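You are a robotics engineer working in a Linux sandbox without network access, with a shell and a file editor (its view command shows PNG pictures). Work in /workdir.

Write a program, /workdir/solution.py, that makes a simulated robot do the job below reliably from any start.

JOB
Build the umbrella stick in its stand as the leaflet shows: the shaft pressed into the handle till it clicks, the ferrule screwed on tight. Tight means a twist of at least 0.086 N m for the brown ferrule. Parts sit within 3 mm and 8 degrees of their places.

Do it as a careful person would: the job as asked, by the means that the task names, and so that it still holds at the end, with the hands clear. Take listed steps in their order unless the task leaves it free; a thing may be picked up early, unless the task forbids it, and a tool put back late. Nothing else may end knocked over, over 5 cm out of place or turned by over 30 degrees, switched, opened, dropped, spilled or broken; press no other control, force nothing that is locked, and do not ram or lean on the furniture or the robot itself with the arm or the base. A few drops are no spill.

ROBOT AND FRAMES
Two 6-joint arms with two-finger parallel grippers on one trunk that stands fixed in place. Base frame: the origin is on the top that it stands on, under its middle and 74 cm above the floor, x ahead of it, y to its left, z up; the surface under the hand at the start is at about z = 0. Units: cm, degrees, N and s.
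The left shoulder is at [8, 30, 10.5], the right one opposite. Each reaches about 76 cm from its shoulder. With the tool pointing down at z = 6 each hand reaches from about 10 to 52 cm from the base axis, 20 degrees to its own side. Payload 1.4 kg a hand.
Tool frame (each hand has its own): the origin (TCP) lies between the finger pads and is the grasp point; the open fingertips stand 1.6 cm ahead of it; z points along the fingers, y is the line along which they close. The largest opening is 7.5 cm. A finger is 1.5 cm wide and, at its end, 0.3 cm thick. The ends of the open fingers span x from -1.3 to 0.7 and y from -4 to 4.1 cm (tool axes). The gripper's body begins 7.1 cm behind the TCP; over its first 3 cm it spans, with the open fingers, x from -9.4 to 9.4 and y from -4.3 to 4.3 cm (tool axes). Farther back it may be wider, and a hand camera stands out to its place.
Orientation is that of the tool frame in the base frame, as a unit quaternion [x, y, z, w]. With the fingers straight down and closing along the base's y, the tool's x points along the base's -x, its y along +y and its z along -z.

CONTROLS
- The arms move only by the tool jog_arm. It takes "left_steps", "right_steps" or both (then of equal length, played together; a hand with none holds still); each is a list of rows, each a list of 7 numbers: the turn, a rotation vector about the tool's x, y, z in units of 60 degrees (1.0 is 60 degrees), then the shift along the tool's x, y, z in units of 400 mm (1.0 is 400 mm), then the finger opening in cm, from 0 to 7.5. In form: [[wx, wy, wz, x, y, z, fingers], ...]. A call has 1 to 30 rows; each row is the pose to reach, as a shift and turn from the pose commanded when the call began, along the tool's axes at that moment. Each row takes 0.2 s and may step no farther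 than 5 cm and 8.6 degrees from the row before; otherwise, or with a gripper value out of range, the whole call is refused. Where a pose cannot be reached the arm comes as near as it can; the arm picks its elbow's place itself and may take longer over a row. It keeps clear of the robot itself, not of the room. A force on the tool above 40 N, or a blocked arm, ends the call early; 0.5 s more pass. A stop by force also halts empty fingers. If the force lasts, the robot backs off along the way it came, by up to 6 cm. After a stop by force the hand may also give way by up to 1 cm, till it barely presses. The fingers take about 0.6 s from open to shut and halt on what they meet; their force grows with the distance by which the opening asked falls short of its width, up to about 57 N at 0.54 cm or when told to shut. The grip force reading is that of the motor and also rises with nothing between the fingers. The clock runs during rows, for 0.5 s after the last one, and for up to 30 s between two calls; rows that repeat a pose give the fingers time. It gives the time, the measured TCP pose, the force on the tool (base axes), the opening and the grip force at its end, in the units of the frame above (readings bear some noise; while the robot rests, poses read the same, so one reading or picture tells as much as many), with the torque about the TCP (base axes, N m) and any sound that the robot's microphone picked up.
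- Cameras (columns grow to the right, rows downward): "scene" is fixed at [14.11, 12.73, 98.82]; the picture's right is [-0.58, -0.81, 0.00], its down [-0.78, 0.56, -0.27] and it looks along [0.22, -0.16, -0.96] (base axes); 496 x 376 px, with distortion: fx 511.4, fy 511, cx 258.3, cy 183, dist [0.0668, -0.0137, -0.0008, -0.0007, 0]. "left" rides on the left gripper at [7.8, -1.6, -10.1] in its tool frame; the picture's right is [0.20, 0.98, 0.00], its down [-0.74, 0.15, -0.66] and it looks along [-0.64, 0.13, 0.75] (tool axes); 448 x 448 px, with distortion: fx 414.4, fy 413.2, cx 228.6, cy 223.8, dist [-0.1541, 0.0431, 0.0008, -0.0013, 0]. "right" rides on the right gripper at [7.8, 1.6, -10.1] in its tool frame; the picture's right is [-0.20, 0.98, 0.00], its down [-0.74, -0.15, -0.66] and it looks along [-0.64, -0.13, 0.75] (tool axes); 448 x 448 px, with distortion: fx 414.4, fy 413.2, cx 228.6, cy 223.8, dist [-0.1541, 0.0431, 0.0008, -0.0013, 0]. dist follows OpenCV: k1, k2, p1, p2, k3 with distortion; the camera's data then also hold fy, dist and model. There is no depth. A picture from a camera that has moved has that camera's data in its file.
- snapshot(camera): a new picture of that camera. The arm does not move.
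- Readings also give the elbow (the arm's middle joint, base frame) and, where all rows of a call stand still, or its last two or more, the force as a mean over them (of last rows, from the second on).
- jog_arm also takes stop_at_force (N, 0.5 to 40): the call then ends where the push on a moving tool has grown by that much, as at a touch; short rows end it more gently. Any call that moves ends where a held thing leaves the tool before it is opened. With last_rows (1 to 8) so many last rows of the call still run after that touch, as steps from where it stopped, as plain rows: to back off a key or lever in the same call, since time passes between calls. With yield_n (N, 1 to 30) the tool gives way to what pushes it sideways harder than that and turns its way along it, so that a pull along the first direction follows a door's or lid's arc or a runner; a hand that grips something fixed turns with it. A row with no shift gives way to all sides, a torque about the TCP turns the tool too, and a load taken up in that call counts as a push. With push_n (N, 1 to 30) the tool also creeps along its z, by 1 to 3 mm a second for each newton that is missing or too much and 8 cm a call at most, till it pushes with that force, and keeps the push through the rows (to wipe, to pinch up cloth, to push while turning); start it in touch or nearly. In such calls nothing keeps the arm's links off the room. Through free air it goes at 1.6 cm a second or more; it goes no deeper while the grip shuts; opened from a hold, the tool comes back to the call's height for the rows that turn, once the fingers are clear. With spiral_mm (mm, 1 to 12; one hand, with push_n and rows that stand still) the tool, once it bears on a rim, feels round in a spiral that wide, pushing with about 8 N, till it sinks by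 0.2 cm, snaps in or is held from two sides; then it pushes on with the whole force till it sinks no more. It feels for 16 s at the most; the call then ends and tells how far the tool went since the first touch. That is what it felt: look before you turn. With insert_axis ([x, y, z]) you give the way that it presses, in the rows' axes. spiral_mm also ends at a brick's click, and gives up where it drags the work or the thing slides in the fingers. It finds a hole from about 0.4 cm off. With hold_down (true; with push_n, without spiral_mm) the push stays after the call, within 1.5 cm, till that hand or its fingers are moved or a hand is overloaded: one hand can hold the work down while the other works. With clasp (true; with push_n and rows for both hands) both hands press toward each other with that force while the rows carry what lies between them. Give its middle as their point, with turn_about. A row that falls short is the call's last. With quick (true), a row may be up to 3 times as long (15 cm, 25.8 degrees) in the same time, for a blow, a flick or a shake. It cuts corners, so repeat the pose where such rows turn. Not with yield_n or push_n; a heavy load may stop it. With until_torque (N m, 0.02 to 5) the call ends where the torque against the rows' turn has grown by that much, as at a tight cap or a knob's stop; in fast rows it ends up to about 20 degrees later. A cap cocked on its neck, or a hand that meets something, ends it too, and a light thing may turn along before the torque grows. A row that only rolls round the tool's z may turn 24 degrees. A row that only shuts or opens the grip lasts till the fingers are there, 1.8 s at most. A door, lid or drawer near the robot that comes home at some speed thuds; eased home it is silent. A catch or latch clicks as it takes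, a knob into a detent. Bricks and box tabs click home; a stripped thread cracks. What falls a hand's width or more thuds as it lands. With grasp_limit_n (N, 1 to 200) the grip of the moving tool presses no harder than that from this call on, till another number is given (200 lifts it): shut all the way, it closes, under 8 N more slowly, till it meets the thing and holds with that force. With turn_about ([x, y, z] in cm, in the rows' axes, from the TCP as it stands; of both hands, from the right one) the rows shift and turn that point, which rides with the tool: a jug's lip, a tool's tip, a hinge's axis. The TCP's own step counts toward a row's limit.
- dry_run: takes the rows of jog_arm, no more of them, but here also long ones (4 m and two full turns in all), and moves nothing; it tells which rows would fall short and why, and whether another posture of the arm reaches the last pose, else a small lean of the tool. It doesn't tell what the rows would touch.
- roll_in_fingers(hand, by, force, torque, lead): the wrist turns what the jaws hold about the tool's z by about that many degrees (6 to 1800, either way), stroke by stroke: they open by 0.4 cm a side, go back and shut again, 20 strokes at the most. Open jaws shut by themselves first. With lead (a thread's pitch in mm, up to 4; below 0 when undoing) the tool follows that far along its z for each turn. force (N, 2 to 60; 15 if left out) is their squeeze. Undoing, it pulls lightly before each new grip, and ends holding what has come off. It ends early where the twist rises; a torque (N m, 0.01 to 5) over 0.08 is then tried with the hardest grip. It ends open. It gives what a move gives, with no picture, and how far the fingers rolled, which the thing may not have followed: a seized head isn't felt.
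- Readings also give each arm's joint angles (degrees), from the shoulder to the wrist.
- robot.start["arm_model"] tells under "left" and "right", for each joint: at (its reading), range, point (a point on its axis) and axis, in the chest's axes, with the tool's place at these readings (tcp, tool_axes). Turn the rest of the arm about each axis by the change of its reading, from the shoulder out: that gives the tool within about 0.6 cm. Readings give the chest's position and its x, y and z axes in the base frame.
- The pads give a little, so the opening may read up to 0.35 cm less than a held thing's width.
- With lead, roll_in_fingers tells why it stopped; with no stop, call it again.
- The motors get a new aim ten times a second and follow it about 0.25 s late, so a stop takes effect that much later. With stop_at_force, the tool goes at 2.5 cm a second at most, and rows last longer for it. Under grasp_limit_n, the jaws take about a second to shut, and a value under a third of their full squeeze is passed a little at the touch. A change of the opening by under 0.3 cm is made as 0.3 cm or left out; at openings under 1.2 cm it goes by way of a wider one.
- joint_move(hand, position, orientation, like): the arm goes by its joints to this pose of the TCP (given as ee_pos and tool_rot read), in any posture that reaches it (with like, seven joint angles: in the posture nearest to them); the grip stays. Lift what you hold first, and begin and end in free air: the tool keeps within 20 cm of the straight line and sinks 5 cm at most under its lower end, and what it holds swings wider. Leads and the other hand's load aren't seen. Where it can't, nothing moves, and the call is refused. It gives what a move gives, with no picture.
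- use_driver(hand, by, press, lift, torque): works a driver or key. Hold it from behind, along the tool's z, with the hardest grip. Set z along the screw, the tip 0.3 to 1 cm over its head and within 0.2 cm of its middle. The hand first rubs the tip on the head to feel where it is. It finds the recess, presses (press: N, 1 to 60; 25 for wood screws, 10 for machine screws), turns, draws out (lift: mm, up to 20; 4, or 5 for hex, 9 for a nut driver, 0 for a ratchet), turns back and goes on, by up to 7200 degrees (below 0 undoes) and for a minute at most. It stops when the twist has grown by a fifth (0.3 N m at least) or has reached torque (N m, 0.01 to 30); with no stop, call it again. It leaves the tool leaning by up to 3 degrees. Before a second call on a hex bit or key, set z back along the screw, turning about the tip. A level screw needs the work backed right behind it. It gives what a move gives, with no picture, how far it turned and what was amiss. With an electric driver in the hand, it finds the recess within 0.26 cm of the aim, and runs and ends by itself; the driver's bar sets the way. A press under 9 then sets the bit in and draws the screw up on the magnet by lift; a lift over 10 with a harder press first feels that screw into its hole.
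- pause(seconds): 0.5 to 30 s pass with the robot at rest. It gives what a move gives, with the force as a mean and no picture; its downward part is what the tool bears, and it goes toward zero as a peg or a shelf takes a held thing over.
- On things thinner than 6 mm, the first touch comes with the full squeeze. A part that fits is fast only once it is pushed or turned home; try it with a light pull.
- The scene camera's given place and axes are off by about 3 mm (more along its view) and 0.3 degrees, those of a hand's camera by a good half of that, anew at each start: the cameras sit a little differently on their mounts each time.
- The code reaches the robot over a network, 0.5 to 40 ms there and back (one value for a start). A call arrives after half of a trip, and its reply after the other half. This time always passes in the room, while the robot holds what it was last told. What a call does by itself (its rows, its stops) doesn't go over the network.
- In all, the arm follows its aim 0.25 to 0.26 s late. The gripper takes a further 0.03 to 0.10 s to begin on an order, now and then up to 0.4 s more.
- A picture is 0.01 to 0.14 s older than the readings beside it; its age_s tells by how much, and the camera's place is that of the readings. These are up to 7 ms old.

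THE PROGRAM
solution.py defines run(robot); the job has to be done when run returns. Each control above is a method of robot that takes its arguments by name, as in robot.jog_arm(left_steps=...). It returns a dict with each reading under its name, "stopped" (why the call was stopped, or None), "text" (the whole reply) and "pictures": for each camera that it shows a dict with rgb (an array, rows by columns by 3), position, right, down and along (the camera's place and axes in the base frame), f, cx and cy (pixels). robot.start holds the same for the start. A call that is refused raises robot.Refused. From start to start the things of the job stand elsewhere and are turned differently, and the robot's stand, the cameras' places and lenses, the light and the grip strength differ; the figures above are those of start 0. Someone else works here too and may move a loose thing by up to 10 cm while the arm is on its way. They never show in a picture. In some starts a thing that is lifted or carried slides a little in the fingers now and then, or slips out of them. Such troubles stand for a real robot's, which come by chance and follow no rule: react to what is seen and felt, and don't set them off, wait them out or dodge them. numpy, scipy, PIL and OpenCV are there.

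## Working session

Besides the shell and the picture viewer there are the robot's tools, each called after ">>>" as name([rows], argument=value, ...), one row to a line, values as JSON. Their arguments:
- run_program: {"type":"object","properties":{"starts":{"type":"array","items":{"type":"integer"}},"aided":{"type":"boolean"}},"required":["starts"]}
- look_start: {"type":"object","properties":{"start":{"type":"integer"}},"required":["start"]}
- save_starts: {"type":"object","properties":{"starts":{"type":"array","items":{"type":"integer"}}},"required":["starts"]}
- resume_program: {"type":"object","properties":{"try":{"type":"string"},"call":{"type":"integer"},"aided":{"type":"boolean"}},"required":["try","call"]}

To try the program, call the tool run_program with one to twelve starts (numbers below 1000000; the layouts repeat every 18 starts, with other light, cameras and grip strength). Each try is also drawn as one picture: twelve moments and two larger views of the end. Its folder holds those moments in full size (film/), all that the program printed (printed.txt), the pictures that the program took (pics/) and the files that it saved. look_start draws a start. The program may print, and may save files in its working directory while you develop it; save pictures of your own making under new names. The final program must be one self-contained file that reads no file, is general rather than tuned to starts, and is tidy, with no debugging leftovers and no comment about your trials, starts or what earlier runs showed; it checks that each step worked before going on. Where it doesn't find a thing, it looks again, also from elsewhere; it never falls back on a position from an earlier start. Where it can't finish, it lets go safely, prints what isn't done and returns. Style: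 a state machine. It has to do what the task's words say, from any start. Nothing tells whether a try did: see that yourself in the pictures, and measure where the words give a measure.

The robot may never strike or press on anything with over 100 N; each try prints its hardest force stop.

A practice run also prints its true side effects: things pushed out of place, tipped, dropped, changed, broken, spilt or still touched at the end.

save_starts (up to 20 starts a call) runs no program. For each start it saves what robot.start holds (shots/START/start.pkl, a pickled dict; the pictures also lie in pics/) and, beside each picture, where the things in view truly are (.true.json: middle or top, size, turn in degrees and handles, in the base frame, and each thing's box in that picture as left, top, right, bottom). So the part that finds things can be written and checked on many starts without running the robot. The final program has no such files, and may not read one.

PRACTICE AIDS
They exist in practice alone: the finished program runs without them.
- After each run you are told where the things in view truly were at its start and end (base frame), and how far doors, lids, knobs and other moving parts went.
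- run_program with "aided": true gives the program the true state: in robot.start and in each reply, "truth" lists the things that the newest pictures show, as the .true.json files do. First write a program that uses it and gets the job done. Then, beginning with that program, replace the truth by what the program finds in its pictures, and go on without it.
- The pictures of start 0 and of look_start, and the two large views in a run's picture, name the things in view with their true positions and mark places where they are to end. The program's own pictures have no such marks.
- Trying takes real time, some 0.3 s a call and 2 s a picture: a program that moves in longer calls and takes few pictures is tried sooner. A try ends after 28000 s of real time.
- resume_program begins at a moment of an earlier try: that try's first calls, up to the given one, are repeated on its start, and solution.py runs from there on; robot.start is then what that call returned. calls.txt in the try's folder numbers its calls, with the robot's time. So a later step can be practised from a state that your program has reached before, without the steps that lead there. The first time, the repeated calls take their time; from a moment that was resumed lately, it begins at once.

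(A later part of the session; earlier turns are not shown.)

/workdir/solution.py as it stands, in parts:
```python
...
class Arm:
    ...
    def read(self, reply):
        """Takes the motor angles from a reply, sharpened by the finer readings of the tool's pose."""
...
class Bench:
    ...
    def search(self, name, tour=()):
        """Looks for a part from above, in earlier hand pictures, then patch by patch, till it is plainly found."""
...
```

>>> run_program(starts=[401,402,403,404,405,406,407,408,409,410,411,412], aided=true)

```text
start 401: the program ran to its end; ended at 1312 s after 799 calls; force stops 0; side effects: none; picture: runs/036_start401/film.png
truly, at the start (base frame, cm): square blue handle middle [42.8, 33.5, 2.8], turned -49.0 degrees; yellow tip cup middle [10.0, -4.1, 0.9], turned -59.0 degrees; buffer spring middle [24.2, 32.9, 1.3], turned 67.0 degrees; slim runner middle [27.2, 0.6, 2.2], turned 7.0 degrees; white stop sleeve middle [20.1, -2.8, 1.1], turned 55.0 degrees; top notch middle [22.9, 6.3, 0.7], turned 108.0 degrees; green felt washer middle [41.5, -7.5, 2.1], turned -90.0 degrees; red rosette middle [24.0, 22.2, 2.1], turned -95.0 degrees; silver top cap middle [28.5, -13.5, 2.3], turned -90.0 degrees; short shaft middle [37.0, 21.2, 9.7], turned -95.0 degrees; brown ferrule middle [43.4, -19.6, 1.9], turned -27.0 degrees; red upper shell middle [40.8, -31.0, 1.8], turned -90.0 degrees; teal upper shell middle [40.8, -25.5, 1.8], turned -90.0 degrees; yellow upper shell middle [40.8, -36.5, 1.8], turned -90.0 degrees; shell board middle [35.0, -31.0, 0.5], turned -90.0 degrees; teal lower shell middle [29.6, -31.0, 1.7], turned -90.0 degrees
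truly, at the end (base frame, cm): square blue handle middle [35.0, 4.5, 3.6], turned -84.0 degrees; yellow tip cup middle [35.0, 4.5, 7.3], turned -117.0 degrees; slim runner middle [35.0, 4.5, 11.5], turned 15.0 degrees; red rosette middle [35.0, 4.5, 19.0], turned -129.0 degrees; silver top cap middle [35.0, 4.5, 19.6], turned -79.0 degrees; brown ferrule middle [35.0, 4.5, 21.9], turned 1.0 degrees; red lower shell middle [29.6, -36.5, 1.7], turned -90.0 degrees; teal lower shell middle [29.6, -31.0, 1.7], turned -90.0 degrees; yellow upper shell middle [40.8, -36.5, 1.8], turned -90.0 degrees; shell board middle [35.0, -31.0, 0.5], turned -90.0 degrees; yellow lower shell middle [29.6, -25.5, 1.7], turned -90.0 degrees; red upper shell middle [40.8, -31.0, 1.8], turned -90.0 degrees; teal upper shell middle [40.8, -25.5, 1.8], turned -90.0 degrees; peg board middle [29.6, 18.9, 2.0], turned -93.0 degrees; button board middle [35.0, -74.0, 1.0], turned -90.0 degrees; peg board middle [35.0, -10.5, 1.1], turned -90.0 degrees
Ferrule: twist 0.13 N m.
The umbrella stick is built.

start 402: the program ran to its end; ended at 1269 s after 818 calls; force stops 0; side effects: none; picture: runs/036_start402/film.png
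truly, at the start (base frame, cm): square blue handle middle [41.8, -1.0, 2.8], turned 168.0 degrees; yellow tip cup middle [48.0, 3.3, 0.9], turned -74.0 degrees; buffer spring middle [19.3, 16.6, 1.3], turned 97.0 degrees; slim runner middle [49.1, -16.7, 2.2], turned -132.0 degrees; white stop sleeve middle [27.5, -8.9, 1.1], turned 2.0 degrees; top notch middle [23.5, -4.6, 0.7], turned -107.0 degrees; green felt washer middle [37.8, -14.7, 2.1], turned -86.0 degrees; red rosette middle [31.4, 19.4, 2.1], turned -94.0 degrees; silver top cap middle [25.2, -21.5, 2.3], turned -86.0 degrees; short shaft middle [44.3, 18.5, 9.7], turned -94.0 degrees; brown ferrule middle [49.4, -2.3, 1.9], turned -173.0 degrees; teal upper shell middle [40.8, -30.5, 1.8], turned -90.0 degrees; red upper shell middle [40.8, -36.0, 1.8], turned -90.0 degrees; shell board middle [35.0, -36.0, 0.5], turned -90.0 degrees; yellow lower shell middle [29.6, -30.5, 1.7], turned -90.0 degrees; yellow upper shell middle [40.8, -41.5, 1.8], turned -90.0 degrees
truly, at the end (base frame, cm): square blue handle middle [35.0, -0.5, 3.6], turned 94.0 degrees; yellow tip cup middle [35.0, -0.5, 7.3], turned -79.0 degrees; slim runner middle [35.0, -0.5, 11.5], turned -96.0 degrees; white stop sleeve middle [35.0, -0.5, 14.8], turned 26.0 degrees; top notch middle [35.0, -0.5, 18.0], turned -88.0 degrees; green felt washer middle [35.0, -0.5, 18.8], turned -79.0 degrees; red rosette middle [35.0, -0.5, 19.0], turned -122.0 degrees; silver top cap middle [35.0, -0.6, 19.6], turned -69.0 degrees; short shaft middle [35.0, -0.5, 12.6], turned -89.0 degrees; brown ferrule middle [35.0, -0.5, 21.9], turned 150.0 degrees; red lower shell middle [29.6, -41.5, 1.7], turned -90.0 degrees; teal lower shell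 middle [29.6, -36.0, 1.7], turned -90.0 degrees; yellow lower shell middle [29.6, -30.5, 1.7], turned -90.0 degrees; shell board middle [35.0, -36.0, 0.5], turned -90.0 degrees; yellow upper shell middle [40.8, -41.5, 1.8], turned -90.0 degrees; red upper shell middle [40.8, -36.0, 1.8], turned -90.0 degrees
Ferrule: twist 0.19 N m.
The umbrella stick is built.

start 403: the program ran to its end; ended at 1384 s after 867 calls; force stops 0; side effects: none; picture: runs/036_start403/film.png
truly, at the start (base frame, cm): square blue handle middle [34.9, 15.6, 2.4], turned 165.0 degrees; yellow tip cup middle [22.7, -8.1, 1.8], turned -160.0 degrees; buffer spring middle [20.9, 8.4, 1.3], turned 108.0 degrees; slim runner middle [49.2, -19.3, 2.2], turned -174.0 degrees; white stop sleeve middle [45.0, 3.2, 1.1], turned 115.0 degrees; top notch middle [29.9, 7.5, 0.8], turned 171.0 degrees; green felt washer middle [32.5, -7.0, 2.1], turned -78.0 degrees; red rosette middle [28.4, 26.7, 2.1], turned -106.0 degrees; silver top cap middle [21.0, -15.6, 2.3], turned -78.0 degrees; short shaft middle [40.9, 23.2, 9.7], turned -106.0 degrees; brown ferrule middle [40.9, -6.5, 1.9], turned 28.0 degrees; red upper shell middle [40.8, -31.0, 1.8], turned -90.0 degrees; teal upper shell middle [40.8, -25.5, 1.8], turned -90.0 degrees; yellow upper shell middle [40.8, -36.5, 1.8], turned -90.0 degrees; shell board middle [35.0, -31.0, 0.5], turned -90.0 degrees; teal lower shell middle [29.6, -31.0, 1.7], turned -90.0 degrees
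truly, at the end (base frame, cm): square blue handle middle [35.0, 4.5, 3.6], turned -176.0 degrees; yellow tip cup middle [35.0, 4.5, 7.3], turned -162.0 degrees; buffer spring middle [35.0, 4.5, 8.0], turned 105.0 degrees; slim runner middle [35.0, 4.5, 11.5], turned -132.0 degrees; white stop sleeve middle [35.0, 4.5, 14.8], turned 129.0 degrees; top notch middle [35.0, 4.5, 18.0], turned 138.0 degrees; green felt washer middle [35.0, 4.5, 18.8], turned -68.0 degrees; red rosette middle [35.0, 4.5, 19.0], turned -130.0 degrees; silver top cap middle [35.0, 4.4, 19.6], turned -65.0 degrees; short shaft middle [35.0, 4.5, 12.6], turned -110.0 degrees; brown ferrule middle [35.0, 4.5, 21.9], turned -5.0 degrees; red lower shell middle [29.6, -36.5, 1.7], turned -90.0 degrees; teal lower shell middle [29.6, -31.0, 1.7], turned -90.0 degrees; yellow upper shell middle [40.8, -36.5, 1.8], turned -90.0 degrees; shell board middle [35.0, -31.0, 0.5], turned -90.0 degrees; yellow lower shell middle [29.6, -25.5, 1.7], turned -90.0 degrees
Ferrule: twist 0.15 N m.
The umbrella stick is built.

start 404: the program ran to its end; ended at 1351 s after 775 calls; force stops 0; side effects: none; picture: runs/036_start404/film.png
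truly, at the start (base frame, cm): square blue handle middle [39.0, 30.1, 2.8], turned -107.0 degrees; yellow tip cup middle [19.1, -3.0, 0.9], turned -143.0 degrees; buffer spring middle [12.6, 14.6, 1.3], turned -178.0 degrees; slim runner middle [47.5, 19.8, 2.2], turned -7.0 degrees; white stop sleeve middle [19.5, 12.8, 1.1], turned -67.0 degrees; top notch middle [46.7, 6.6, 0.7], turned -157.0 degrees; green felt washer middle [44.8, -9.1, 2.1], turned -90.0 degrees; red rosette middle [27.2, 22.0, 2.1], turned -92.0 degrees; silver top cap middle [31.8, -15.0, 2.3], turned -90.0 degrees; short shaft middle [40.2, 21.5, 9.7], turned -92.0 degrees; brown ferrule middle [37.6, -0.2, 2.7], turned -45.0 degrees; red upper shell middle [40.8, -31.0, 1.8], turned -90.0 degrees; teal upper shell middle [40.8, -25.5, 1.8], turned -90.0 degrees; yellow upper shell middle [40.8, -36.5, 1.8], turned -90.0 degrees; shell board middle [35.0, -31.0, 0.5], turned -90.0 degrees; teal lower shell middle [29.6, -31.0, 1.7], turned -90.0 degrees
truly, at the end (base frame, cm): square blue handle middle [35.0, 4.5, 3.6], turned -86.0 degrees; yellow tip cup middle [35.0, 4.5, 7.3], turned -110.0 degrees; buffer spring middle [35.0, 4.5, 8.0], turned 144.0 degrees; slim runner middle [35.0, 4.5, 11.5], turned -26.0 degrees; white stop sleeve middle [35.0, 4.5, 14.8], turned -87.0 degrees; red rosette middle [35.0, 4.5, 19.0], turned -107.0 degrees; silver top cap middle [35.0, 4.5, 19.6], turned -83.0 degrees; brown ferrule middle [35.0, 4.5, 21.9], turned -134.0 degrees; red lower shell middle [29.6, -36.5, 1.7], turned -90.0 degrees; teal lower shell middle [29.6, -31.0, 1.7], turned -90.0 degrees; yellow upper shell middle [40.8, -36.5, 1.8], turned -90.0 degrees; shell board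 middle [35.0, -31.0, 0.5], turned -90.0 degrees; yellow lower shell middle [29.6, -25.5, 1.7], turned -90.0 degrees; red upper shell middle [40.8, -31.0, 1.8], turned -90.0 degrees; teal upper shell middle [40.8, -25.5, 1.8], turned -90.0 degrees; peg board middle [33.6, 18.7, 2.0], turned -92.0 degrees
Ferrule: twist 0.14 N m.
The umbrella stick is built.

start 405: the program ran to its end; ended at 1243 s after 764 calls; force stops 0; side effects: none; picture: runs/036_start405/film.png
truly, at the start (base frame, cm): square blue handle middle [17.4, 22.0, 2.8], turned -167.0 degrees; yellow tip cup middle [47.6, 1.8, 0.9], turned -166.0 degrees; buffer spring middle [32.0, 28.1, 1.3], turned 66.0 degrees; slim runner middle [49.4, 16.3, 2.2], turned 121.0 degrees; white stop sleeve middle [14.1, -9.8, 1.1], turned 141.0 degrees; top notch middle [20.8, 5.9, 0.7], turned 78.0 degrees; green felt washer middle [38.8, -11.3, 2.1], turned -80.0 degrees; red rosette middle [29.2, 20.3, 2.1], turned -92.0 degrees; silver top cap middle [27.1, -19.6, 2.3], turned -80.0 degrees; short shaft middle [42.2, 19.7, 9.7], turned -92.0 degrees; brown ferrule middle [27.3, -0.9, 1.9], turned 160.0 degrees; teal upper shell middle [40.8, -30.5, 1.8], turned -90.0 degrees; red upper shell middle [40.8, -36.0, 1.8], turned -90.0 degrees; shell board middle [35.0, -36.0, 0.5], turned -90.0 degrees; yellow lower shell middle [29.6, -30.5, 1.7], turned -90.0 degrees; yellow upper shell middle [40.8, -41.5, 1.8], turned -90.0 degrees
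truly, at the end (base frame, cm): square blue handle middle [35.0, -0.5, 3.6], turned 95.0 degrees; yellow tip cup middle [35.0, -0.5, 7.3], turned -176.0 degrees; slim runner middle [35.0, -0.5, 11.5], turned 94.0 degrees; white stop sleeve middle [35.0, -0.5, 14.8], turned 177.0 degrees; top notch middle [35.0, -0.5, 18.0], turned 46.0 degrees; green felt washer middle [35.0, -0.5, 18.8], turned -86.0 degrees; red rosette middle [35.0, -0.5, 19.0], turned -124.0 degrees; silver top cap middle [35.0, -0.5, 19.6], turned -72.0 degrees; short shaft middle [35.0, -0.5, 12.6], turned -94.0 degrees; brown ferrule middle [35.0, -0.5, 21.9], turned 151.0 degrees; red lower shell middle [29.6, -41.5, 1.7], turned -90.0 degrees; teal lower shell middle [29.6, -36.0, 1.7], turned -90.0 degrees; yellow lower shell middle [29.6, -30.5, 1.7], turned -90.0 degrees; shell board middle [35.0, -36.0, 0.5], turned -90.0 degrees; yellow upper shell middle [40.8, -41.5, 1.8], turned -90.0 degrees; red upper shell middle [40.8, -36.0, 1.8], turned -90.0 degrees
Ferrule: twist 0.14 N m.
The umbrella stick is built.

start 406: the program ran to its end; ended at 1430 s after 921 calls; force stops 0; side effects: none; picture: runs/036_start406/film.png
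truly, at the start (base frame, cm): square blue handle middle [44.1, -0.1, 2.8], turned -101.0 degrees; yellow tip cup middle [28.5, 9.0, 0.9], turned -2.0 degrees; buffer spring middle [23.1, 6.1, 1.3], turned -90.0 degrees; slim runner middle [49.8, -3.5, 2.2], turned 135.0 degrees; white stop sleeve middle [30.1, -4.2, 1.1], turned 124.0 degrees; top notch middle [10.2, 13.4, 0.7], turned 154.0 degrees; green felt washer middle [36.1, -8.0, 2.1], turned -89.0 degrees; red rosette middle [29.8, 22.9, 2.1], turned -80.0 degrees; silver top cap middle [23.2, -14.3, 2.3], turned -89.0 degrees; short shaft middle [42.6, 25.1, 9.7], turned -80.0 degrees; brown ferrule middle [42.9, 4.6, 1.9], turned 40.0 degrees; red upper shell middle [40.8, -31.0, 1.8], turned -90.0 degrees; teal upper shell middle [40.8, -25.5, 1.8], turned -90.0 degrees; yellow upper shell middle [40.8, -36.5, 1.8], turned -90.0 degrees; shell board middle [35.0, -31.0, 0.5], turned -90.0 degrees; teal lower shell middle [29.6, -31.0, 1.7], turned -90.0 degrees
truly, at the end (base frame, cm): square blue handle middle [35.0, 4.5, 3.6], turned -86.0 degrees; yellow tip cup middle [35.0, 4.5, 7.3], turned -17.0 degrees; slim runner middle [34.9, 4.5, 11.5], turned 153.0 degrees; white stop sleeve middle [35.0, 4.5, 14.8], turned 142.0 degrees; red rosette middle [35.0, 4.5, 19.0], turned -116.0 degrees; silver top cap middle [35.0, 4.5, 19.6], turned -79.0 degrees; brown ferrule middle [35.0, 4.5, 21.9], turned -13.0 degrees; red lower shell middle [29.6, -36.5, 1.7], turned -90.0 degrees; teal lower shell middle [29.6, -31.0, 1.7], turned -90.0 degrees; yellow upper shell middle [40.8, -36.5, 1.8], turned -90.0 degrees; shell board middle [35.0, -31.0, 0.5], turned -90.0 degrees; yellow lower shell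 middle [29.6, -25.5, 1.7], turned -90.0 degrees; red upper shell middle [40.8, -31.0, 1.8], turned -90.0 degrees; teal upper shell middle [40.8, -25.5, 1.8], turned -90.0 degrees; peg board middle [36.6, 21.0, 2.0], turned -81.0 degrees; button board middle [35.0, -74.0, 1.0], turned -90.0 degrees
Cup: it is not where it was seen.
Ferrule: twist 0.12 N m.
The umbrella stick is built.

start 407: the program ran to its end; ended at 1273 s after 779 calls; force stops 0; side effects: none; picture: runs/036_start407/film.png
truly, at the start (base frame, cm): square blue handle middle [15.2, 24.4, 2.8], turned 146.0 degrees; yellow tip cup middle [17.9, 6.7, 0.9], turned 61.0 degrees; buffer spring middle [27.9, 14.7, 2.2], turned 17.0 degrees; slim runner middle [29.6, -3.7, 3.0], turned 5.0 degrees; white stop sleeve middle [43.3, -9.5, 1.1], turned -71.0 degrees; top notch middle [32.2, 7.2, 0.7], turned -130.0 degrees; green felt washer middle [34.5, -15.9, 2.1], turned -100.0 degrees; red rosette middle [23.7, 20.5, 2.1], turned -87.0 degrees; silver top cap middle [20.6, -19.7, 2.3], turned -100.0 degrees; short shaft middle [36.7, 21.1, 9.7], turned -87.0 degrees; brown ferrule middle [40.4, -4.5, 1.9], turned 33.0 degrees; teal upper shell middle [35.8, -30.5, 1.8], turned -90.0 degrees; red upper shell middle [35.8, -36.0, 1.8], turned -90.0 degrees; yellow upper shell middle [35.8, -41.5, 1.8], turned -90.0 degrees; shell board middle [30.0, -36.0, 0.5], turned -90.0 degrees; peg board middle [30.3, 17.8, 2.0], turned -87.0 degrees
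truly, at the end (base frame, cm): square blue handle middle [30.0, -0.5, 3.6], turned -176.0 degrees; yellow tip cup middle [30.0, -0.5, 7.3], turned 45.0 degrees; slim runner middle [30.0, -0.5, 11.5], turned -18.0 degrees; white stop sleeve middle [30.0, -0.5, 14.8], turned -38.0 degrees; red rosette middle [30.0, -0.5, 19.0], turned -117.0 degrees; silver top cap middle [30.0, -0.5, 19.6], turned -96.0 degrees; brown ferrule middle [30.0, -0.5, 21.9], turned 11.0 degrees; red lower shell middle [24.6, -41.5, 1.7], turned -90.0 degrees; teal lower shell middle [24.6, -36.0, 1.7], turned -90.0 degrees; yellow upper shell middle [35.8, -41.5, 1.8], turned -90.0 degrees; shell board middle [30.0, -36.0, 0.5], turned -90.0 degrees; yellow lower shell middle [24.6, -30.5, 1.7], turned -90.0 degrees; red upper shell middle [35.8, -36.0, 1.8], turned -90.0 degrees; teal upper shell middle [35.8, -30.5, 1.8], turned -90.0 degrees; peg board middle [27.5, -17.8, 1.1], turned -100.0 degrees; peg board middle [30.5, 17.8, 2.0], turned -87.0 degrees
Ferrule: twist 0.15 N m.
The umbrella stick is built.

start 408: the program ran to its end; ended at 1407 s after 812 calls; force stops 0; side effects: none; picture: runs/036_start408/film.png
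truly, at the start (base frame, cm): square blue handle middle [42.0, 9.2, 2.8], turned -2.0 degrees; yellow tip cup middle [44.1, 3.2, 0.9], turned -12.0 degrees; buffer spring middle [19.2, 17.6, 1.3], turned 178.0 degrees; slim runner middle [24.9, -4.2, 2.2], turned 119.0 degrees; top notch middle [25.4, 18.6, 0.7], turned 66.0 degrees; green felt washer middle [45.9, -9.1, 2.1], turned -91.0 degrees; red rosette middle [33.4, 22.6, 2.1], turned -85.0 degrees; silver top cap middle [32.9, -15.0, 2.3], turned -91.0 degrees; short shaft middle [46.4, 23.8, 9.7], turned -85.0 degrees; brown ferrule middle [50.0, -0.9, 1.9], turned -106.0 degrees; red upper shell middle [40.8, -31.0, 1.8], turned -90.0 degrees; teal upper shell middle [40.8, -25.5, 1.8], turned -90.0 degrees; yellow upper shell middle [40.8, -36.5, 1.8], turned -90.0 degrees; peg board middle [40.2, 20.3, 2.0], turned -85.0 degrees; shell board middle [35.0, -31.0, 0.5], turned -90.0 degrees; teal lower shell middle [29.6, -31.0, 1.7], turned -90.0 degrees
truly, at the end (base frame, cm): brown ferrule middle [35.0, 4.5, 21.9], turned -111.0 degrees; red lower shell middle [29.6, -36.5, 1.7], turned -90.0 degrees; teal lower shell middle [29.6, -31.0, 1.7], turned -90.0 degrees; yellow upper shell middle [40.8, -36.5, 1.8], turned -90.0 degrees; shell board middle [35.0, -31.0, 0.5], turned -90.0 degrees; yellow lower shell middle [29.6, -25.5, 1.7], turned -90.0 degrees; red upper shell middle [40.8, -31.0, 1.8], turned -90.0 degrees; teal upper shell middle [40.8, -25.5, 1.8], turned -90.0 degrees; peg board middle [40.2, 20.3, 2.0], turned -84.0 degrees; button board middle [35.0, -74.0, 1.0], turned -90.0 degrees; handle leaflet middle [63.4, -52.5, 13.3], turned -90.0 degrees; peg board middle [39.4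, -12.0, 1.1], turned -91.0 degrees
Ferrule: twist 0.16 N m.
The umbrella stick is built.

start 409: the program ran to its end; ended at 1249 s after 752 calls; force stops 0; side effects: none; picture: runs/036_start409/film.png
truly, at the start (base frame, cm): square blue handle middle [29.4, 27.5, 2.8], turned 146.0 degrees; yellow tip cup middle [32.2, 4.1, 1.7], turned -14.0 degrees; buffer spring middle [39.8, -0.5, 1.3], turned 72.0 degrees; slim runner middle [23.6, -5.7, 1.0], turned 107.0 degrees; white stop sleeve middle [43.1, -25.0, 1.1], turned -176.0 degrees; top notch middle [38.1, 24.1, 0.7], turned -65.0 degrees; green felt washer middle [38.3, -12.6, 2.1], turned -87.0 degrees; red rosette middle [23.5, 17.5, 2.1], turned -90.0 degrees; silver top cap middle [25.6, -19.2, 2.3], turned -87.0 degrees; short shaft middle [36.5, 17.5, 9.7], turned -90.0 degrees; brown ferrule middle [36.8, -4.4, 1.9], turned -179.0 degrees; teal upper shell middle [35.8, -30.5, 1.8], turned -90.0 degrees; red upper shell middle [35.8, -36.0, 1.8], turned -90.0 degrees; yellow upper shell middle [35.8, -41.5, 1.8], turned -90.0 degrees; shell board middle [30.0, -36.0, 0.5], turned -90.0 degrees; yellow lower shell middle [24.6, -30.5, 1.7], turned -90.0 degrees
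truly, at the end (base frame, cm): square blue handle middle [30.0, -0.5, 3.6], turned 93.0 degrees; yellow tip cup middle [30.0, -0.5, 7.3], turned 32.0 degrees; slim runner middle [30.0, -0.5, 11.5], turned -133.0 degrees; red rosette middle [30.0, -0.5, 19.0], turned -119.0 degrees; silver top cap middle [30.0, -0.4, 19.6], turned -81.0 degrees; brown ferrule middle [30.0, -0.5, 21.9], turned 154.0 degrees; red lower shell middle [24.6, -41.5, 1.7], turned -90.0 degrees; teal lower shell middle [24.6, -36.0, 1.7], turned -90.0 degrees; yellow upper shell middle [35.8, -41.5, 1.8], turned -90.0 degrees; shell board middle [30.0, -36.0, 0.5], turned -90.0 degrees; yellow lower shell middle [24.6, -30.5, 1.7], turned -90.0 degrees; red upper shell middle [35.8, -36.0, 1.8], turned -90.0 degrees; teal upper shell middle [35.8, -30.5, 1.8], turned -90.0 degrees; peg board middle [32.0, -15.9, 1.1], turned -87.0 degrees; peg board middle [30.0, 14.4, 2.0], turned -90.0 degrees; handle leaflet middle [58.4, -57.5, 13.3], turned -90.0 degrees
Ferrule: twist 0.14 N m.
The umbrella stick is built.

start 410: the program ran to its end; ended at 1270 s after 757 calls; force stops 0; side effects: none; picture: runs/036_start410/film.png
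truly, at the start (base frame, cm): square blue handle middle [43.9, 2.5, 2.8], turned -35.0 degrees; yellow tip cup middle [13.8, -15.1, 0.9], turned -89.0 degrees; buffer spring middle [46.0, 8.6, 1.3], turned -69.0 degrees; slim runner middle [18.1, 2.6, 2.2], turned -33.0 degrees; white stop sleeve middle [41.8, -3.0, 1.1], turned 133.0 degrees; top notch middle [30.3, 9.7, 1.0], turned -3.0 degrees; green felt washer middle [43.4, -10.9, 2.1], turned -95.0 degrees; red rosette middle [26.1, 25.5, 2.1], turned -74.0 degrees; silver top cap middle [29.9, -15.8, 2.3], turned -95.0 degrees; short shaft middle [38.6, 29.0, 9.7], turned -74.0 degrees; brown ferrule middle [15.0, -7.4, 1.9], turned -61.0 degrees; red upper shell middle [40.8, -31.0, 1.8], turned -90.0 degrees; teal upper shell middle [40.8, -25.5, 1.8], turned -90.0 degrees; yellow upper shell middle [40.8, -36.5, 1.8], turned -90.0 degrees; shell board middle [35.0, -31.0, 0.5], turned -90.0 degrees; peg board middle [33.1, 24.4, 2.0], turned -74.0 degrees
truly, at the end (base frame, cm): square blue handle middle [35.0, 4.5, 3.6], turned 5.0 degrees; yellow tip cup middle [35.0, 4.5, 7.3], turned -30.0 degrees; slim runner middle [35.0, 4.5, 11.5], turned -57.0 degrees; white stop sleeve middle [35.0, 4.5, 14.8], turned 140.0 degrees; top notch middle [35.0, 4.5, 18.0], turned -99.0 degrees; green felt washer middle [35.0, 4.5, 18.8], turned -101.0 degrees; red rosette middle [35.0, 4.5, 19.0], turned -106.0 degrees; silver top cap middle [35.0, 4.5, 19.6], turned -87.0 degrees; short shaft middle [35.0, 4.5, 12.6], turned -111.0 degrees; brown ferrule middle [35.0, 4.5, 21.9], turned -49.0 degrees; red lower shell middle [29.6, -36.5, 1.7], turned -90.0 degrees; teal lower shell middle [29.6, -31.0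, 1.7], turned -90.0 degrees; yellow upper shell middle [40.8, -36.5, 1.8], turned -90.0 degrees; shell board middle [35.0, -31.0, 0.5], turned -90.0 degrees; yellow lower shell middle [29.6, -25.5, 1.7], turned -90.0 degrees; red upper shell middle [40.8, -31.0, 1.8], turned -90.0 degrees
Cup: it is not where it was seen.
Ferrule: twist 0.13 N m.
The umbrella stick is built.

start 411: the program ran to its end; ended at 1223 s after 762 calls; force stops 0; side effects: none; picture: runs/036_start411/film.png
truly, at the start (base frame, cm): square blue handle middle [32.3, 29.9, 2.8], turned 37.0 degrees; yellow tip cup middle [43.0, -10.0, 0.9], turned 54.0 degrees; buffer spring middle [20.1, 4.0, 1.3], turned -50.0 degrees; slim runner middle [36.4, 3.9, 2.2], turned 152.0 degrees; white stop sleeve middle [44.2, -1.4, 1.1], turned 20.0 degrees; top notch middle [38.7, -1.7, 0.7], turned -159.0 degrees; green felt washer middle [33.0, -12.4, 2.1], turned -94.0 degrees; red rosette middle [24.1, 18.6, 2.1], turned -92.0 degrees; silver top cap middle [19.7, -17.5, 2.3], turned -94.0 degrees; short shaft middle [37.0, 18.0, 9.7], turned -92.0 degrees; brown ferrule middle [43.2, -15.6, 1.9], turned 76.0 degrees; teal upper shell middle [35.8, -30.5, 1.8], turned -90.0 degrees; red upper shell middle [35.8, -36.0, 1.8], turned -90.0 degrees; yellow upper shell middle [35.8, -41.5, 1.8], turned -90.0 degrees; shell board middle [30.0, -36.0, 0.5], turned -90.0 degrees; yellow lower shell middle [24.6, -30.5, 1.7], turned -90.0 degrees
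truly, at the end (base frame, cm): square blue handle middle [30.0, -0.5, 3.6], turned -86.0 degrees; yellow tip cup middle [30.0, -0.5, 7.3], turned 96.0 degrees; buffer spring middle [30.0, -0.5, 8.0], turned -59.0 degrees; slim runner middle [30.1, -0.5, 11.5], turned 143.0 degrees; white stop sleeve middle [30.1, -0.5, 14.8], turned 8.0 degrees; red rosette middle [30.0, -0.5, 19.0], turned -123.0 degrees; silver top cap middle [30.0, -0.5, 19.6], turned -80.0 degrees; brown ferrule middle [30.0, -0.5, 21.9], turned 79.0 degrees; red lower shell middle [24.6, -41.5, 1.7], turned -90.0 degrees; teal lower shell middle [24.6, -36.0, 1.7], turned -90.0 degrees; yellow upper shell middle [35.8, -41.5, 1.8], turned -90.0 degrees; shell board middle [30.0, -36.0, 0.5], turned -90.0 degrees; yellow lower shell middle [24.6, -30.5, 1.7], turned -90.0 degrees; red upper shell middle [35.8, -36.0, 1.8], turned -90.0 degrees; teal upper shell middle [35.8, -30.5, 1.8], turned -90.0 degrees; peg board middle [30.5, 15.1, 2.0], turned -93.0 degrees
Ferrule: twist 0.13 N m.
The umbrella stick is built.

start 412: the program ran to its end; ended at 1263 s after 731 calls; force stops 0; side effects: none; picture: runs/036_start412/film.png
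truly, at the start (base frame, cm): square blue handle middle [29.4, 29.9, 2.8], turned 49.0 degrees; yellow tip cup middle [11.0, -13.9, 0.9], turned -68.0 degrees; buffer spring middle [41.7, -3.7, 1.3], turned 90.0 degrees; slim runner middle [28.7, -3.8, 3.0], turned 31.0 degrees; white stop sleeve middle [16.6, -22.3, 1.1], turned 37.0 degrees; top notch middle [20.6, 25.6, 0.7], turned 163.0 degrees; green felt washer middle [35.9, -10.9, 2.1], turned -88.0 degrees; red rosette middle [17.5, 13.9, 2.1], turned -81.0 degrees; silver top cap middle [23.1, -17.3, 2.3], turned -88.0 degrees; short shaft middle [30.3, 15.9, 9.7], turned -81.0 degrees; brown ferrule middle [32.7, -24.0, 1.9], turned 178.0 degrees; teal upper shell middle [35.8, -30.5, 1.8], turned -90.0 degrees; red upper shell middle [35.8, -36.0, 1.8], turned -90.0 degrees; yellow upper shell middle [35.8, -41.5, 1.8], turned -90.0 degrees; shell board middle [30.0, -36.0, 0.5], turned -90.0 degrees; yellow lower shell middle [24.6, -30.5, 1.7], turned -90.0 degrees
truly, at the end (base frame, cm): square blue handle middle [30.0, -0.5, 3.6], turned 4.0 degrees; yellow tip cup middle [30.0, -0.5, 7.3], turned -27.0 degrees; slim runner middle [30.0, -0.5, 11.5], turned 23.0 degrees; white stop sleeve middle [30.0, -0.5, 14.8], turned 72.0 degrees; top notch middle [30.0, -0.5, 18.0], turned 143.0 degrees; green felt washer middle [30.0, -0.5, 18.8], turned -112.0 degrees; red rosette middle [30.0, -0.5, 19.0], turned -118.0 degrees; silver top cap middle [30.0, -0.5, 19.6], turned -56.0 degrees; short shaft middle [30.0, -0.5, 12.6], turned -83.0 degrees; brown ferrule middle [30.0, -0.5, 21.9], turned 158.0 degrees; red lower shell middle [24.6, -41.5, 1.7], turned -90.0 degrees; teal lower shell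 middle [24.6, -36.0, 1.7], turned -90.0 degrees; yellow upper shell middle [35.8, -41.5, 1.8], turned -90.0 degrees; shell board middle [30.0, -36.0, 0.5], turned -90.0 degrees; yellow lower shell middle [24.6, -30.5, 1.7], turned -90.0 degrees; red upper shell middle [35.8, -36.0, 1.8], turned -90.0 degrees
Ferrule: twist 0.11 N m.
The umbrella stick is built.
```

```bash
cd /workdir; cp -r src /tmp/src_bak_036; grep -h "twists" runs/036_*/log.txt | cut -c1-200; grep -h "on stand" runs/036_start408/log.txt | cut -c1-160; grep -h "TROUBLE" runs/036_*/log.txt | cut -c1-160
```

```text
[789 1295s] twists [ 0.   -0.01  0.02  0.02  0.09  0.13  0.13]
[807 1251s] twists [0.   0.02 0.02 0.   0.15 0.19]
[856 1366s] twists [ 0.   -0.01 -0.    0.01  0.15  0.13]
[765 1333s] twists [ 0.   -0.    0.   -0.01  0.14  0.12]
[753 1225s] twists [ 0.    0.   -0.01  0.03  0.12  0.14]
[910 1411s] twists [ 0.   -0.   -0.01  0.01  0.11  0.11  0.09  0.12]
[769 1256s] twists [ 0.    0.    0.01 -0.    0.1   0.11  0.08  0.15]
[801 1389s] twists [ 0.    0.01  0.03 -0.01  0.13  0.16]
[741 1230s] twists [ 0.   -0.   -0.02 -0.03  0.1   0.13  0.14]
[746 1252s] twists [0.   0.01 0.03 0.   0.13 0.12]
[751 1205s] twists [ 0.   -0.01 -0.01 -0.01  0.13  0.13]
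[721 1247s] twists [ 0.   -0.01  0.01  0.02  0.12  0.1   0.11]
[150 400s] on stand 0.8 [0.58 0.51] 7 <35.0 4.5 3.6 t0 y-1> <35.0 4.5 3.6 t0 y-1>
[212 500s] on stand 3.83 [0.54 0.66] 16 <35.0 4.5 12.6 t0 y-113> <35.0 4.5 3.6 t0 y1>
[270 574s] on stand 6.42 [0.   0.71] 28 <35.0 4.5 7.3 t0 y9> <35.0 4.5 3.6 t0 y1>
[344 664s] on stand 6.7 [0.   0.54] 43 <35.0 4.4 8.0 t0 y164> <35.0 4.5 3.6 t0 y0>
[399 740s] on stand 9.3 [0.64 0.53] 54 <35.0 4.5 11.5 t0 y134> <35.0 4.5 3.6 t0 y0>
[447 800s] on stand 13.7 [0.65 0.62] 66 <35.0 4.5 14.8 t0 y-177> <35.0 4.5 3.6 t0 y0>
[499 874s] on stand 17.32 [0.65 0.52] 77 <35.0 4.5 18.0 t0 y60> <35.0 4.5 3.6 t0 y1>
[556 948s] on stand 18.62 [0.67 0.67] 89 <35.0 4.5 18.8 t0 y-54> <35.0 4.5 3.6 t0 y0>
[598 1002s] on stand 18.92 [0.73 0.67] 99 <35.0 4.5 19.1 t0 y-92> <35.0 4.5 3.6 t0 y0>
[636 1053s] on stand 19.22 [0.48 0.56] 108 <35.0 4.5 19.6 t0 y-76> <35.0 4.5 3.6 t0 y0>
[810 1401s] on stand 20.03 [0.   0.46] 117 <35.0 4.5 21.9 t0 y-111> <35.0 4.5 3.6 t0 y4>
[195 367s] TROUBLE it is not where it was seen 
[167 340s] TROUBLE it is not where it was seen 
```

View /workdir/runs/036_start408/film.png

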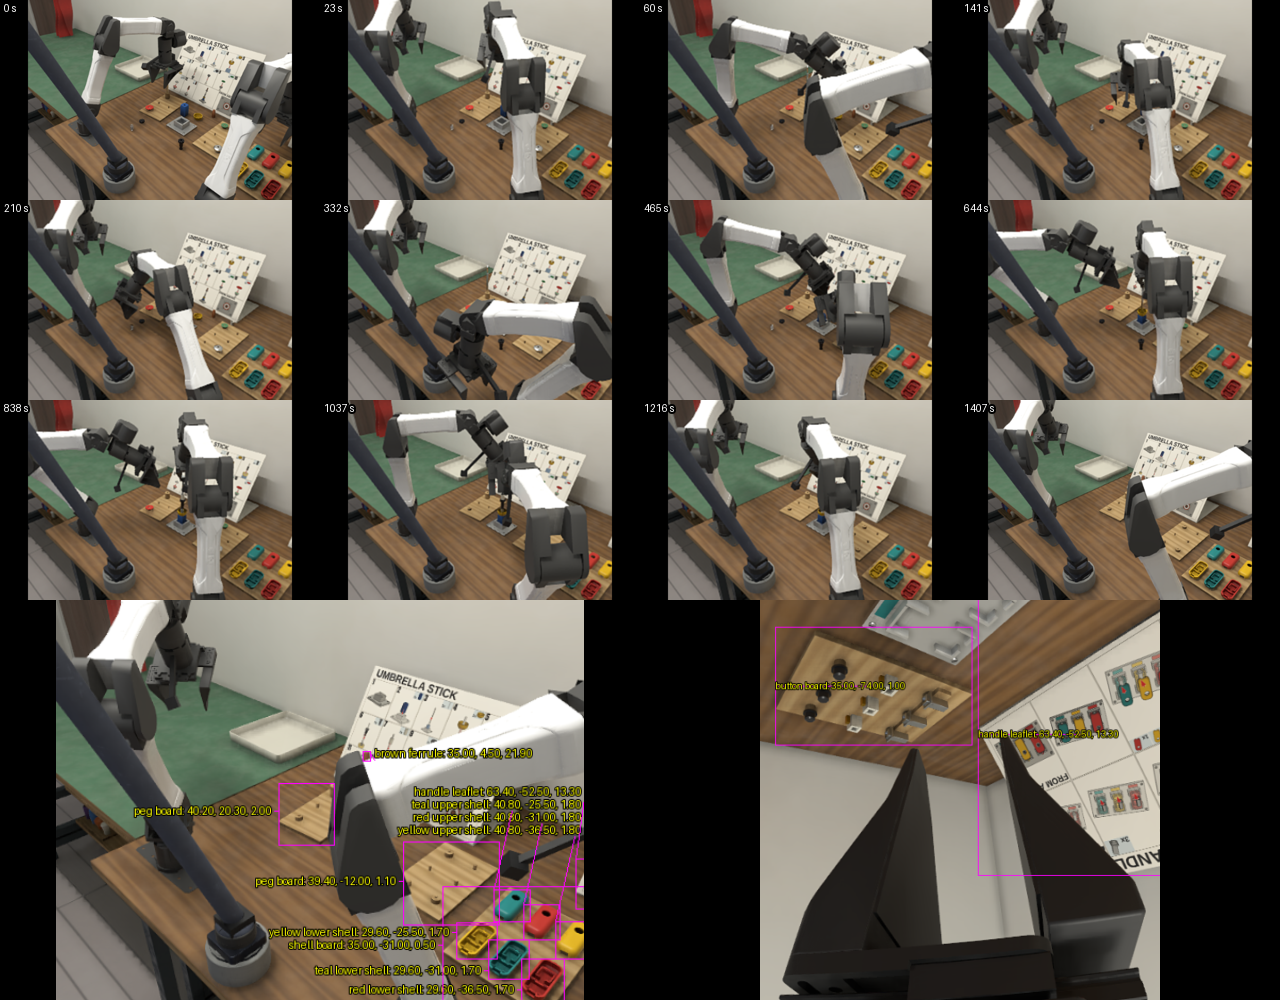

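```bash
cd /workdir && python dev/build.py final && cat > dev/lint.py <<'E'
import ast,re,collections,builtins
s=open('/workdir/solution.py').read();t=ast.parse(s)
names=collections.Counter(re.findall(r'[A-Za-z_]\w*',s))
for n in ast.walk(t):
    if isinstance(n,(ast.FunctionDef,ast.ClassDef)) and names[n.name]<2 and not n.name.upper() in names: print('unused def',n.name)
    if isinstance(n,(ast.Import,ast.ImportFrom)):
        for a in n.names:
            if names[(a.asname or a.name).split('.')[0]]<2: print('unused import',a.name)
    if isinstance(n,ast.Attribute) and isinstance(n.ctx,ast.Store):
        if not any(isinstance(m,ast.Attribute) and m.attr==n.attr and isinstance(m.ctx,ast.Load) for m in ast.walk(t)): print('attr never read',n.attr)
for n in t.body:
    if isinstance(n,ast.Assign):
        for m in ast.walk(n):
            if isinstance(m,ast.Name) and isinstance(m.ctx,ast.Store) and names[m.id]<2: print('unused const',m.id)
G={m.id for n in t.body if isinstance(n,ast.Assign) for m in ast.walk(n) if isinstance(m,ast.Name) and isinstance(m.ctx,ast.Store)}|{n.name for n in t.body if isinstance(n,(ast.FunctionDef,ast.ClassDef))}|{(a.asname or a.name).split('.')[0] for n in t.body if isinstance(n,(ast.Import,ast.ImportFrom)) for a in n.names}|set(dir(builtins))
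tops=[n for n in t.body if isinstance(n,ast.FunctionDef)]+[m for n in t.body if isinstance(n,ast.ClassDef) for m in n.body if isinstance(m,ast.FunctionDef)]
for f in tops:
    st={m.id for m in ast.walk(f) if isinstance(m,ast.Name) and isinstance(m.ctx,ast.Store)}|{m.arg for m in ast.walk(f) if isinstance(m,ast.arg)}|{m.name for m in ast.walk(f) if isinstance(m,(ast.FunctionDef,ast.ExceptHandler)) and m is not f and m.name}
    ld={m.id for m in ast.walk(f) if isinstance(m,ast.Name) and isinstance(m.ctx,ast.Load)}
    for x in st-ld-{'_','self'}: print('unused local',f.name,x)
    for x in ld-st-G: print('UNDEFINED',f.name,x)
L=s.splitlines();print(len(L),'lines; longest',max(map(len,L)),'over 120:',sum(len(l)>120 for l in L))
print([l for l in L if re.search(r'DBG|\.log\(|pickle|truth|open\(',l)])
E
python dev/lint.py; cat src/a_base.py
```

```text
unused local colour_chart points
unused local settle cost
2456 lines; longest 137 over 120: 41
['    grey = np.log(cv2.GaussianBlur(view.rgb.astype(np.float32).mean(2), (0, 0), 0.7) + 30)', '    logs = np.log(cv2.GaussianBlur(view.rgb.astype(np.float32), (0, 0), 1.0 if view.arm else 0.4) + 8)', '    return np.sqrt(edges.mean(-1) * np.exp(np.log((edges @ sides + 0.4) / (sides.sum(0) + 1)).mean(-1)))']
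"""Builds the umbrella stick in its stand.

Lengths are in cm and angles in degrees. A pose is a 4 x 4 matrix; a part's own frame lies in the
middle of its foot, with z up its axis.
"""
import collections
import copy
import enum
import functools
import itertools
import re
import time, pickle  #DBG

import cv2
import numpy as np
from scipy.spatial.transform import Rotation

rad, deg = np.radians, np.degrees
norm = np.linalg.norm
UP = np.array([0.0, 0.0, 1.0])


class Trouble(Exception):
    """A step did not work; the state machine decides what to try next."""


# ---------------------------------------------------------------------------------- geometry

def unit(v):
    v = np.asarray(v, float)
    return v / np.maximum(norm(v, axis=-1, keepdims=True), 1e-12)


def spin(axis, angle):
    """Rotation matrices about the x (0), y (1) or z (2) axis."""
    angle = rad(np.asarray(angle, float))
    i, j = (axis + 1) % 3, (axis + 2) % 3
    m = np.zeros(angle.shape + (3, 3))
    m[..., axis, axis] = 1
    m[..., i, i] = m[..., j, j] = np.cos(angle)
    m[..., j, i] = np.sin(angle)
    m[..., i, j] = -m[..., j, i]
    return m


def turn(vector):
    return cv2.Rodrigues(rad(np.asarray(vector, float)))[0]


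def turn_of(matrix):
    return deg(Rotation.from_matrix(matrix).as_rotvec())


def angle_between(a, b):
    return deg(np.arctan2(norm(np.cross(a, b)), np.dot(a, b)))


def swing(a, b):
    """The shortest rotation that takes direction a to direction b."""
    axis = np.cross(a, b)
    if norm(axis) < 1e-9:
        axis = np.cross(a, [0.6, 0.8, 0.0])
    return turn(unit(axis) * angle_between(a, b))


def heading(v):
    return deg(np.arctan2(v[1], v[0]))


def wrap(angle, period=360.0):
    return (angle + period / 2) % period - period / 2


def pose(position=(0, 0, 0), rotation=np.eye(3)):
    m = np.eye(4)
    m[:3, :3], m[:3, 3] = rotation, position
    return m


def inverse(m):
    return pose(-m[:3, :3].T @ m[:3, 3], m[:3, :3].T)


def carry(m, points):
    return np.asarray(points, float) @ m[:3, :3].T + m[:3, 3]


def moved(m, shift=(0, 0, 0), rotation=np.eye(3), about=None):
    """The pose after a turn about a point (its own origin by default) and a shift, in base axes."""
    about = m[:3, 3] if about is None else about
    return pose(about + rotation @ (m[:3, 3] - about) + shift, rotation @ m[:3, :3])


def blend(a, b, share):
    return moved(a, (b[:3, 3] - a[:3, 3]) * share, turn(turn_of(b[:3, :3] @ a[:3, :3].T) * share))


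def leaning(azimuth, lean):
    """Tool axes with the fingers leaning from straight down toward an azimuth, closing level."""
    return spin(2, azimuth) @ spin(1, 180 - lean)


# -------------------------------------------------------------------------------- kinematics

SHOULDER, UPPER_ARM, FOREARM, WRIST, HAND = 2.0, 26.4, (-6.0, 0.0, 24.5), 7.4, (4.4, 0.0, 16.62)
FLEX = np.array([0.0, 0.045, 0.09, 0.3, 1.1, 0.0])      # degrees per N m of the arm's own weight
PLAY = np.array([0.16, 0.05, 0.04, 0.055, 0.08, 0.1])   # between motor and link, either way


class Chain:
    """One arm's joints; the motors' angles differ from the links' by offsets and by flex."""

    def __init__(self, hand, start):
        model = start["arm_model"][hand]
        self.side = 1 if hand == "right" else -1
        self.base = np.round(np.add(start["chest position"], [*model["point"][0][:2], 0]), 1)
        self.low, self.high = np.delete(np.array(model["range"]), 2, 0).T
        self.offset, self.footing = np.zeros(6), np.eye(3)

    def frames(self, q):
        """Tool poses, joint pivots and joint axes for link angles (..., 6)."""
        q, s = np.asarray(q, float), self.side
        r1 = self.footing @ spin(2, s * q[..., 0])
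        r2 = r1 @ spin(1, q[..., 1])
        r3 = r2 @ spin(1, q[..., 2])
        r4 = r3 @ spin(1, q[..., 3])
        r6 = r4 @ spin(0, s * (q[..., 4] - 90)) @ spin(2, s * q[..., 5])
        p2 = self.base + r1[..., 0] * SHOULDER
        p3 = p2 + r2[..., 2] * UPPER_ARM
        p4 = p3 + r3 @ FOREARM
        p5 = p4 + r4[..., 2] * WRIST
        tool = np.zeros(q.shape[:-1] + (4, 4))
        tool[..., :3, :3], tool[..., :3, 3], tool[..., 3, 3] = r6, p5 + r6 @ HAND, 1
        pivots = np.stack([self.base + 0 * p2, p2, p3, p4, p5, p5], -2)
        axes = np.stack([s * r1[..., 2], r1[..., 1], r1[..., 1], r1[..., 1], s * r4[..., 0], s * r6[..., 2]], -2)
        return tool, pivots, axes

    def twists(self, q, point):
        """Shift of a point of the hand, and the hand's turn, per degree of each joint (6 x 6)."""
        _, pivots, axes = self.frames(q)
        return np.vstack([rad(np.cross(axes, point - pivots)).T, axes.T])

    def solve(self, tool):
        """Link angles for a tool pose, or None if it is too far away."""
        w = (tool[:3, 3] - tool[:3, :3] @ HAND - self.base) @ self.footing
        m = spin(2, -heading(w)) @ self.footing.T @ tool[:3, :3]
        pitch = wrap(deg(np.arctan2(m[0, 2], m[2, 2])) - 130) + 130
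        x = np.hypot(w[0], w[1]) - SHOULDER - WRIST * np.sin(rad(pitch))
        z = w[2] - WRIST * np.cos(rad(pitch))
        length = norm(FOREARM)
        cosine = (x * x + z * z - UPPER_ARM ** 2 - length ** 2) / (2 * UPPER_ARM * length)
        if abs(cosine) > 1:
            return None
        bend = np.arccos(cosine)
        q2 = deg(np.arctan2(x, z) - np.arctan2(length * np.sin(bend), UPPER_ARM + length * cosine))
        q3 = deg(bend - np.arctan2(FOREARM[0], FOREARM[2]))
        q5 = 90 - self.side * deg(np.arcsin(np.clip(m[1, 2], -1, 1)))
        return np.array([self.side * heading(w), q2, q3, pitch - q2 - q3, q5, self.side * heading(m[1, 1::-1])])

    def sag(self, q):
        tool, p, axes = self.frames(q)
        weights = np.array([0.0, 1.3, 1.0, 0.45, 0.4, 0.6]) * 0.0981
        centres = np.array([p[0], (p[1] + p[2]) / 2, (p[2] + p[3]) / 2, 0.4 * p[3] + 0.6 * p[4], p[4],
                            p[4] + 7 * tool[:3, 2]])
        levers = np.array([weights[j:] @ (centres[j:] - p[j]) for j in range(6)])
        return FLEX * np.sum(axes * np.cross(levers, -UP), 1)

    def links(self, motors):
        return motors + self.offset + self.sag(motors)

    def tool(self, motors):
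        return self.frames(self.links(motors))[0]

    def motors(self, tool, margin=2.0):
        """Motor angles for a true tool pose, or None if it is out of reach."""
        q = self.solve(tool)
        if q is None:
            return None
        q = q - self.offset - self.sag(q - self.offset)
        return q if self.room(q) >= margin else None

    def room(self, q):
        """How far the joints are from their limits and the elbow from being straight."""
        return min((q - self.low).min(), (self.high - q).min(), q[2] - 12)


# ----------------------------------------------------------------------------------- cameras

class View:
    """A picture with its lens and the pose of its camera."""

    def __init__(self, picture):
        self.rgb = np.ascontiguousarray(picture["rgb"], np.uint8)
        self.height, self.width = self.rgb.shape[:2]
        self.focal = np.array([picture["f"], picture.get("fy", picture["f"])])
        self.centre = np.array([picture["cx"], picture["cy"]]) - 0.5
        self.lens = np.array(picture.get("dist", np.zeros(5)), float)
        axes = np.array([picture["right"], picture["down"], picture["along"]]).T
        self.pose = pose(picture["position"], Rotation.from_matrix(axes).as_matrix())
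        self.arm, self.tools, self.openings, self.balls = None, {}, {}, []
        self.tint = np.zeros(3)

    def correct(self, change):
        """Shifts and turns the camera, and with it the hand that it rides on."""
        before, self.pose = self.pose, moved(self.pose, change[:3], turn(change[3:]))
        if self.arm:
            self.tools[self.arm.hand] = self.pose @ inverse(before) @ self.tools[self.arm.hand]

    @property
    def eye(self):
        return self.pose[:3, 3]

    def project(self, points):
        p = (np.asarray(points, float) - self.eye) @ self.pose[:3, :3]
        depth = np.maximum(p[..., 2], 0.01)
        x, y = np.clip(p[..., 0] / depth, -1.2, 1.2), np.clip(p[..., 1] / depth, -1.2, 1.2)
        k1, k2, p1, p2, k3 = self.lens
        r = x * x + y * y
        gain = 1 + r * (k1 + r * (k2 + r * k3))
        bent = [x * gain + 2 * p1 * x * y + p2 * (r + 2 * x * x), y * gain + p1 * (r + 2 * y * y) + 2 * p2 * x * y]
        return np.stack(bent, -1) * self.focal + self.centre

    def rays(self, pixels):
        """Unit directions of pixels in the camera's own axes."""
        matrix = np.array([[self.focal[0], 0, self.centre[0]], [0, self.focal[1], self.centre[1]], [0, 0, 1]])
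        flat = cv2.undistortPoints(np.asarray(pixels, float).reshape(-1, 1, 2), matrix, self.lens)[:, 0]
        return unit(np.c_[flat, np.ones(len(flat))])

    def on_level(self, pixels, z):
        rays = self.rays(pixels) @ self.pose[:3, :3].T
        return self.eye + rays * ((z - self.eye[2]) / np.minimum(rays[:, 2], -1e-3))[:, None]

    def inside(self, pixels, border=3):
        return np.all((pixels >= border) & (pixels <= np.array([self.width, self.height]) - 1 - border), -1)


def sample(image, pixels):
    """Bilinear values of an image at pixels (..., 2)."""
    flat = np.asarray(pixels, np.float32).reshape(-1, 2)
    grid = np.resize(flat, (len(flat) // 1024 + 1, 1024, 2)) if len(flat) else np.zeros((1, 1024, 2), np.float32)
    values = cv2.remap(image, grid, None, cv2.INTER_LINEAR, borderMode=cv2.BORDER_REPLICATE)
    return values.reshape((-1,) + image.shape[2:])[:len(flat)].reshape(np.shape(pixels)[:-1] + image.shape[2:])
```

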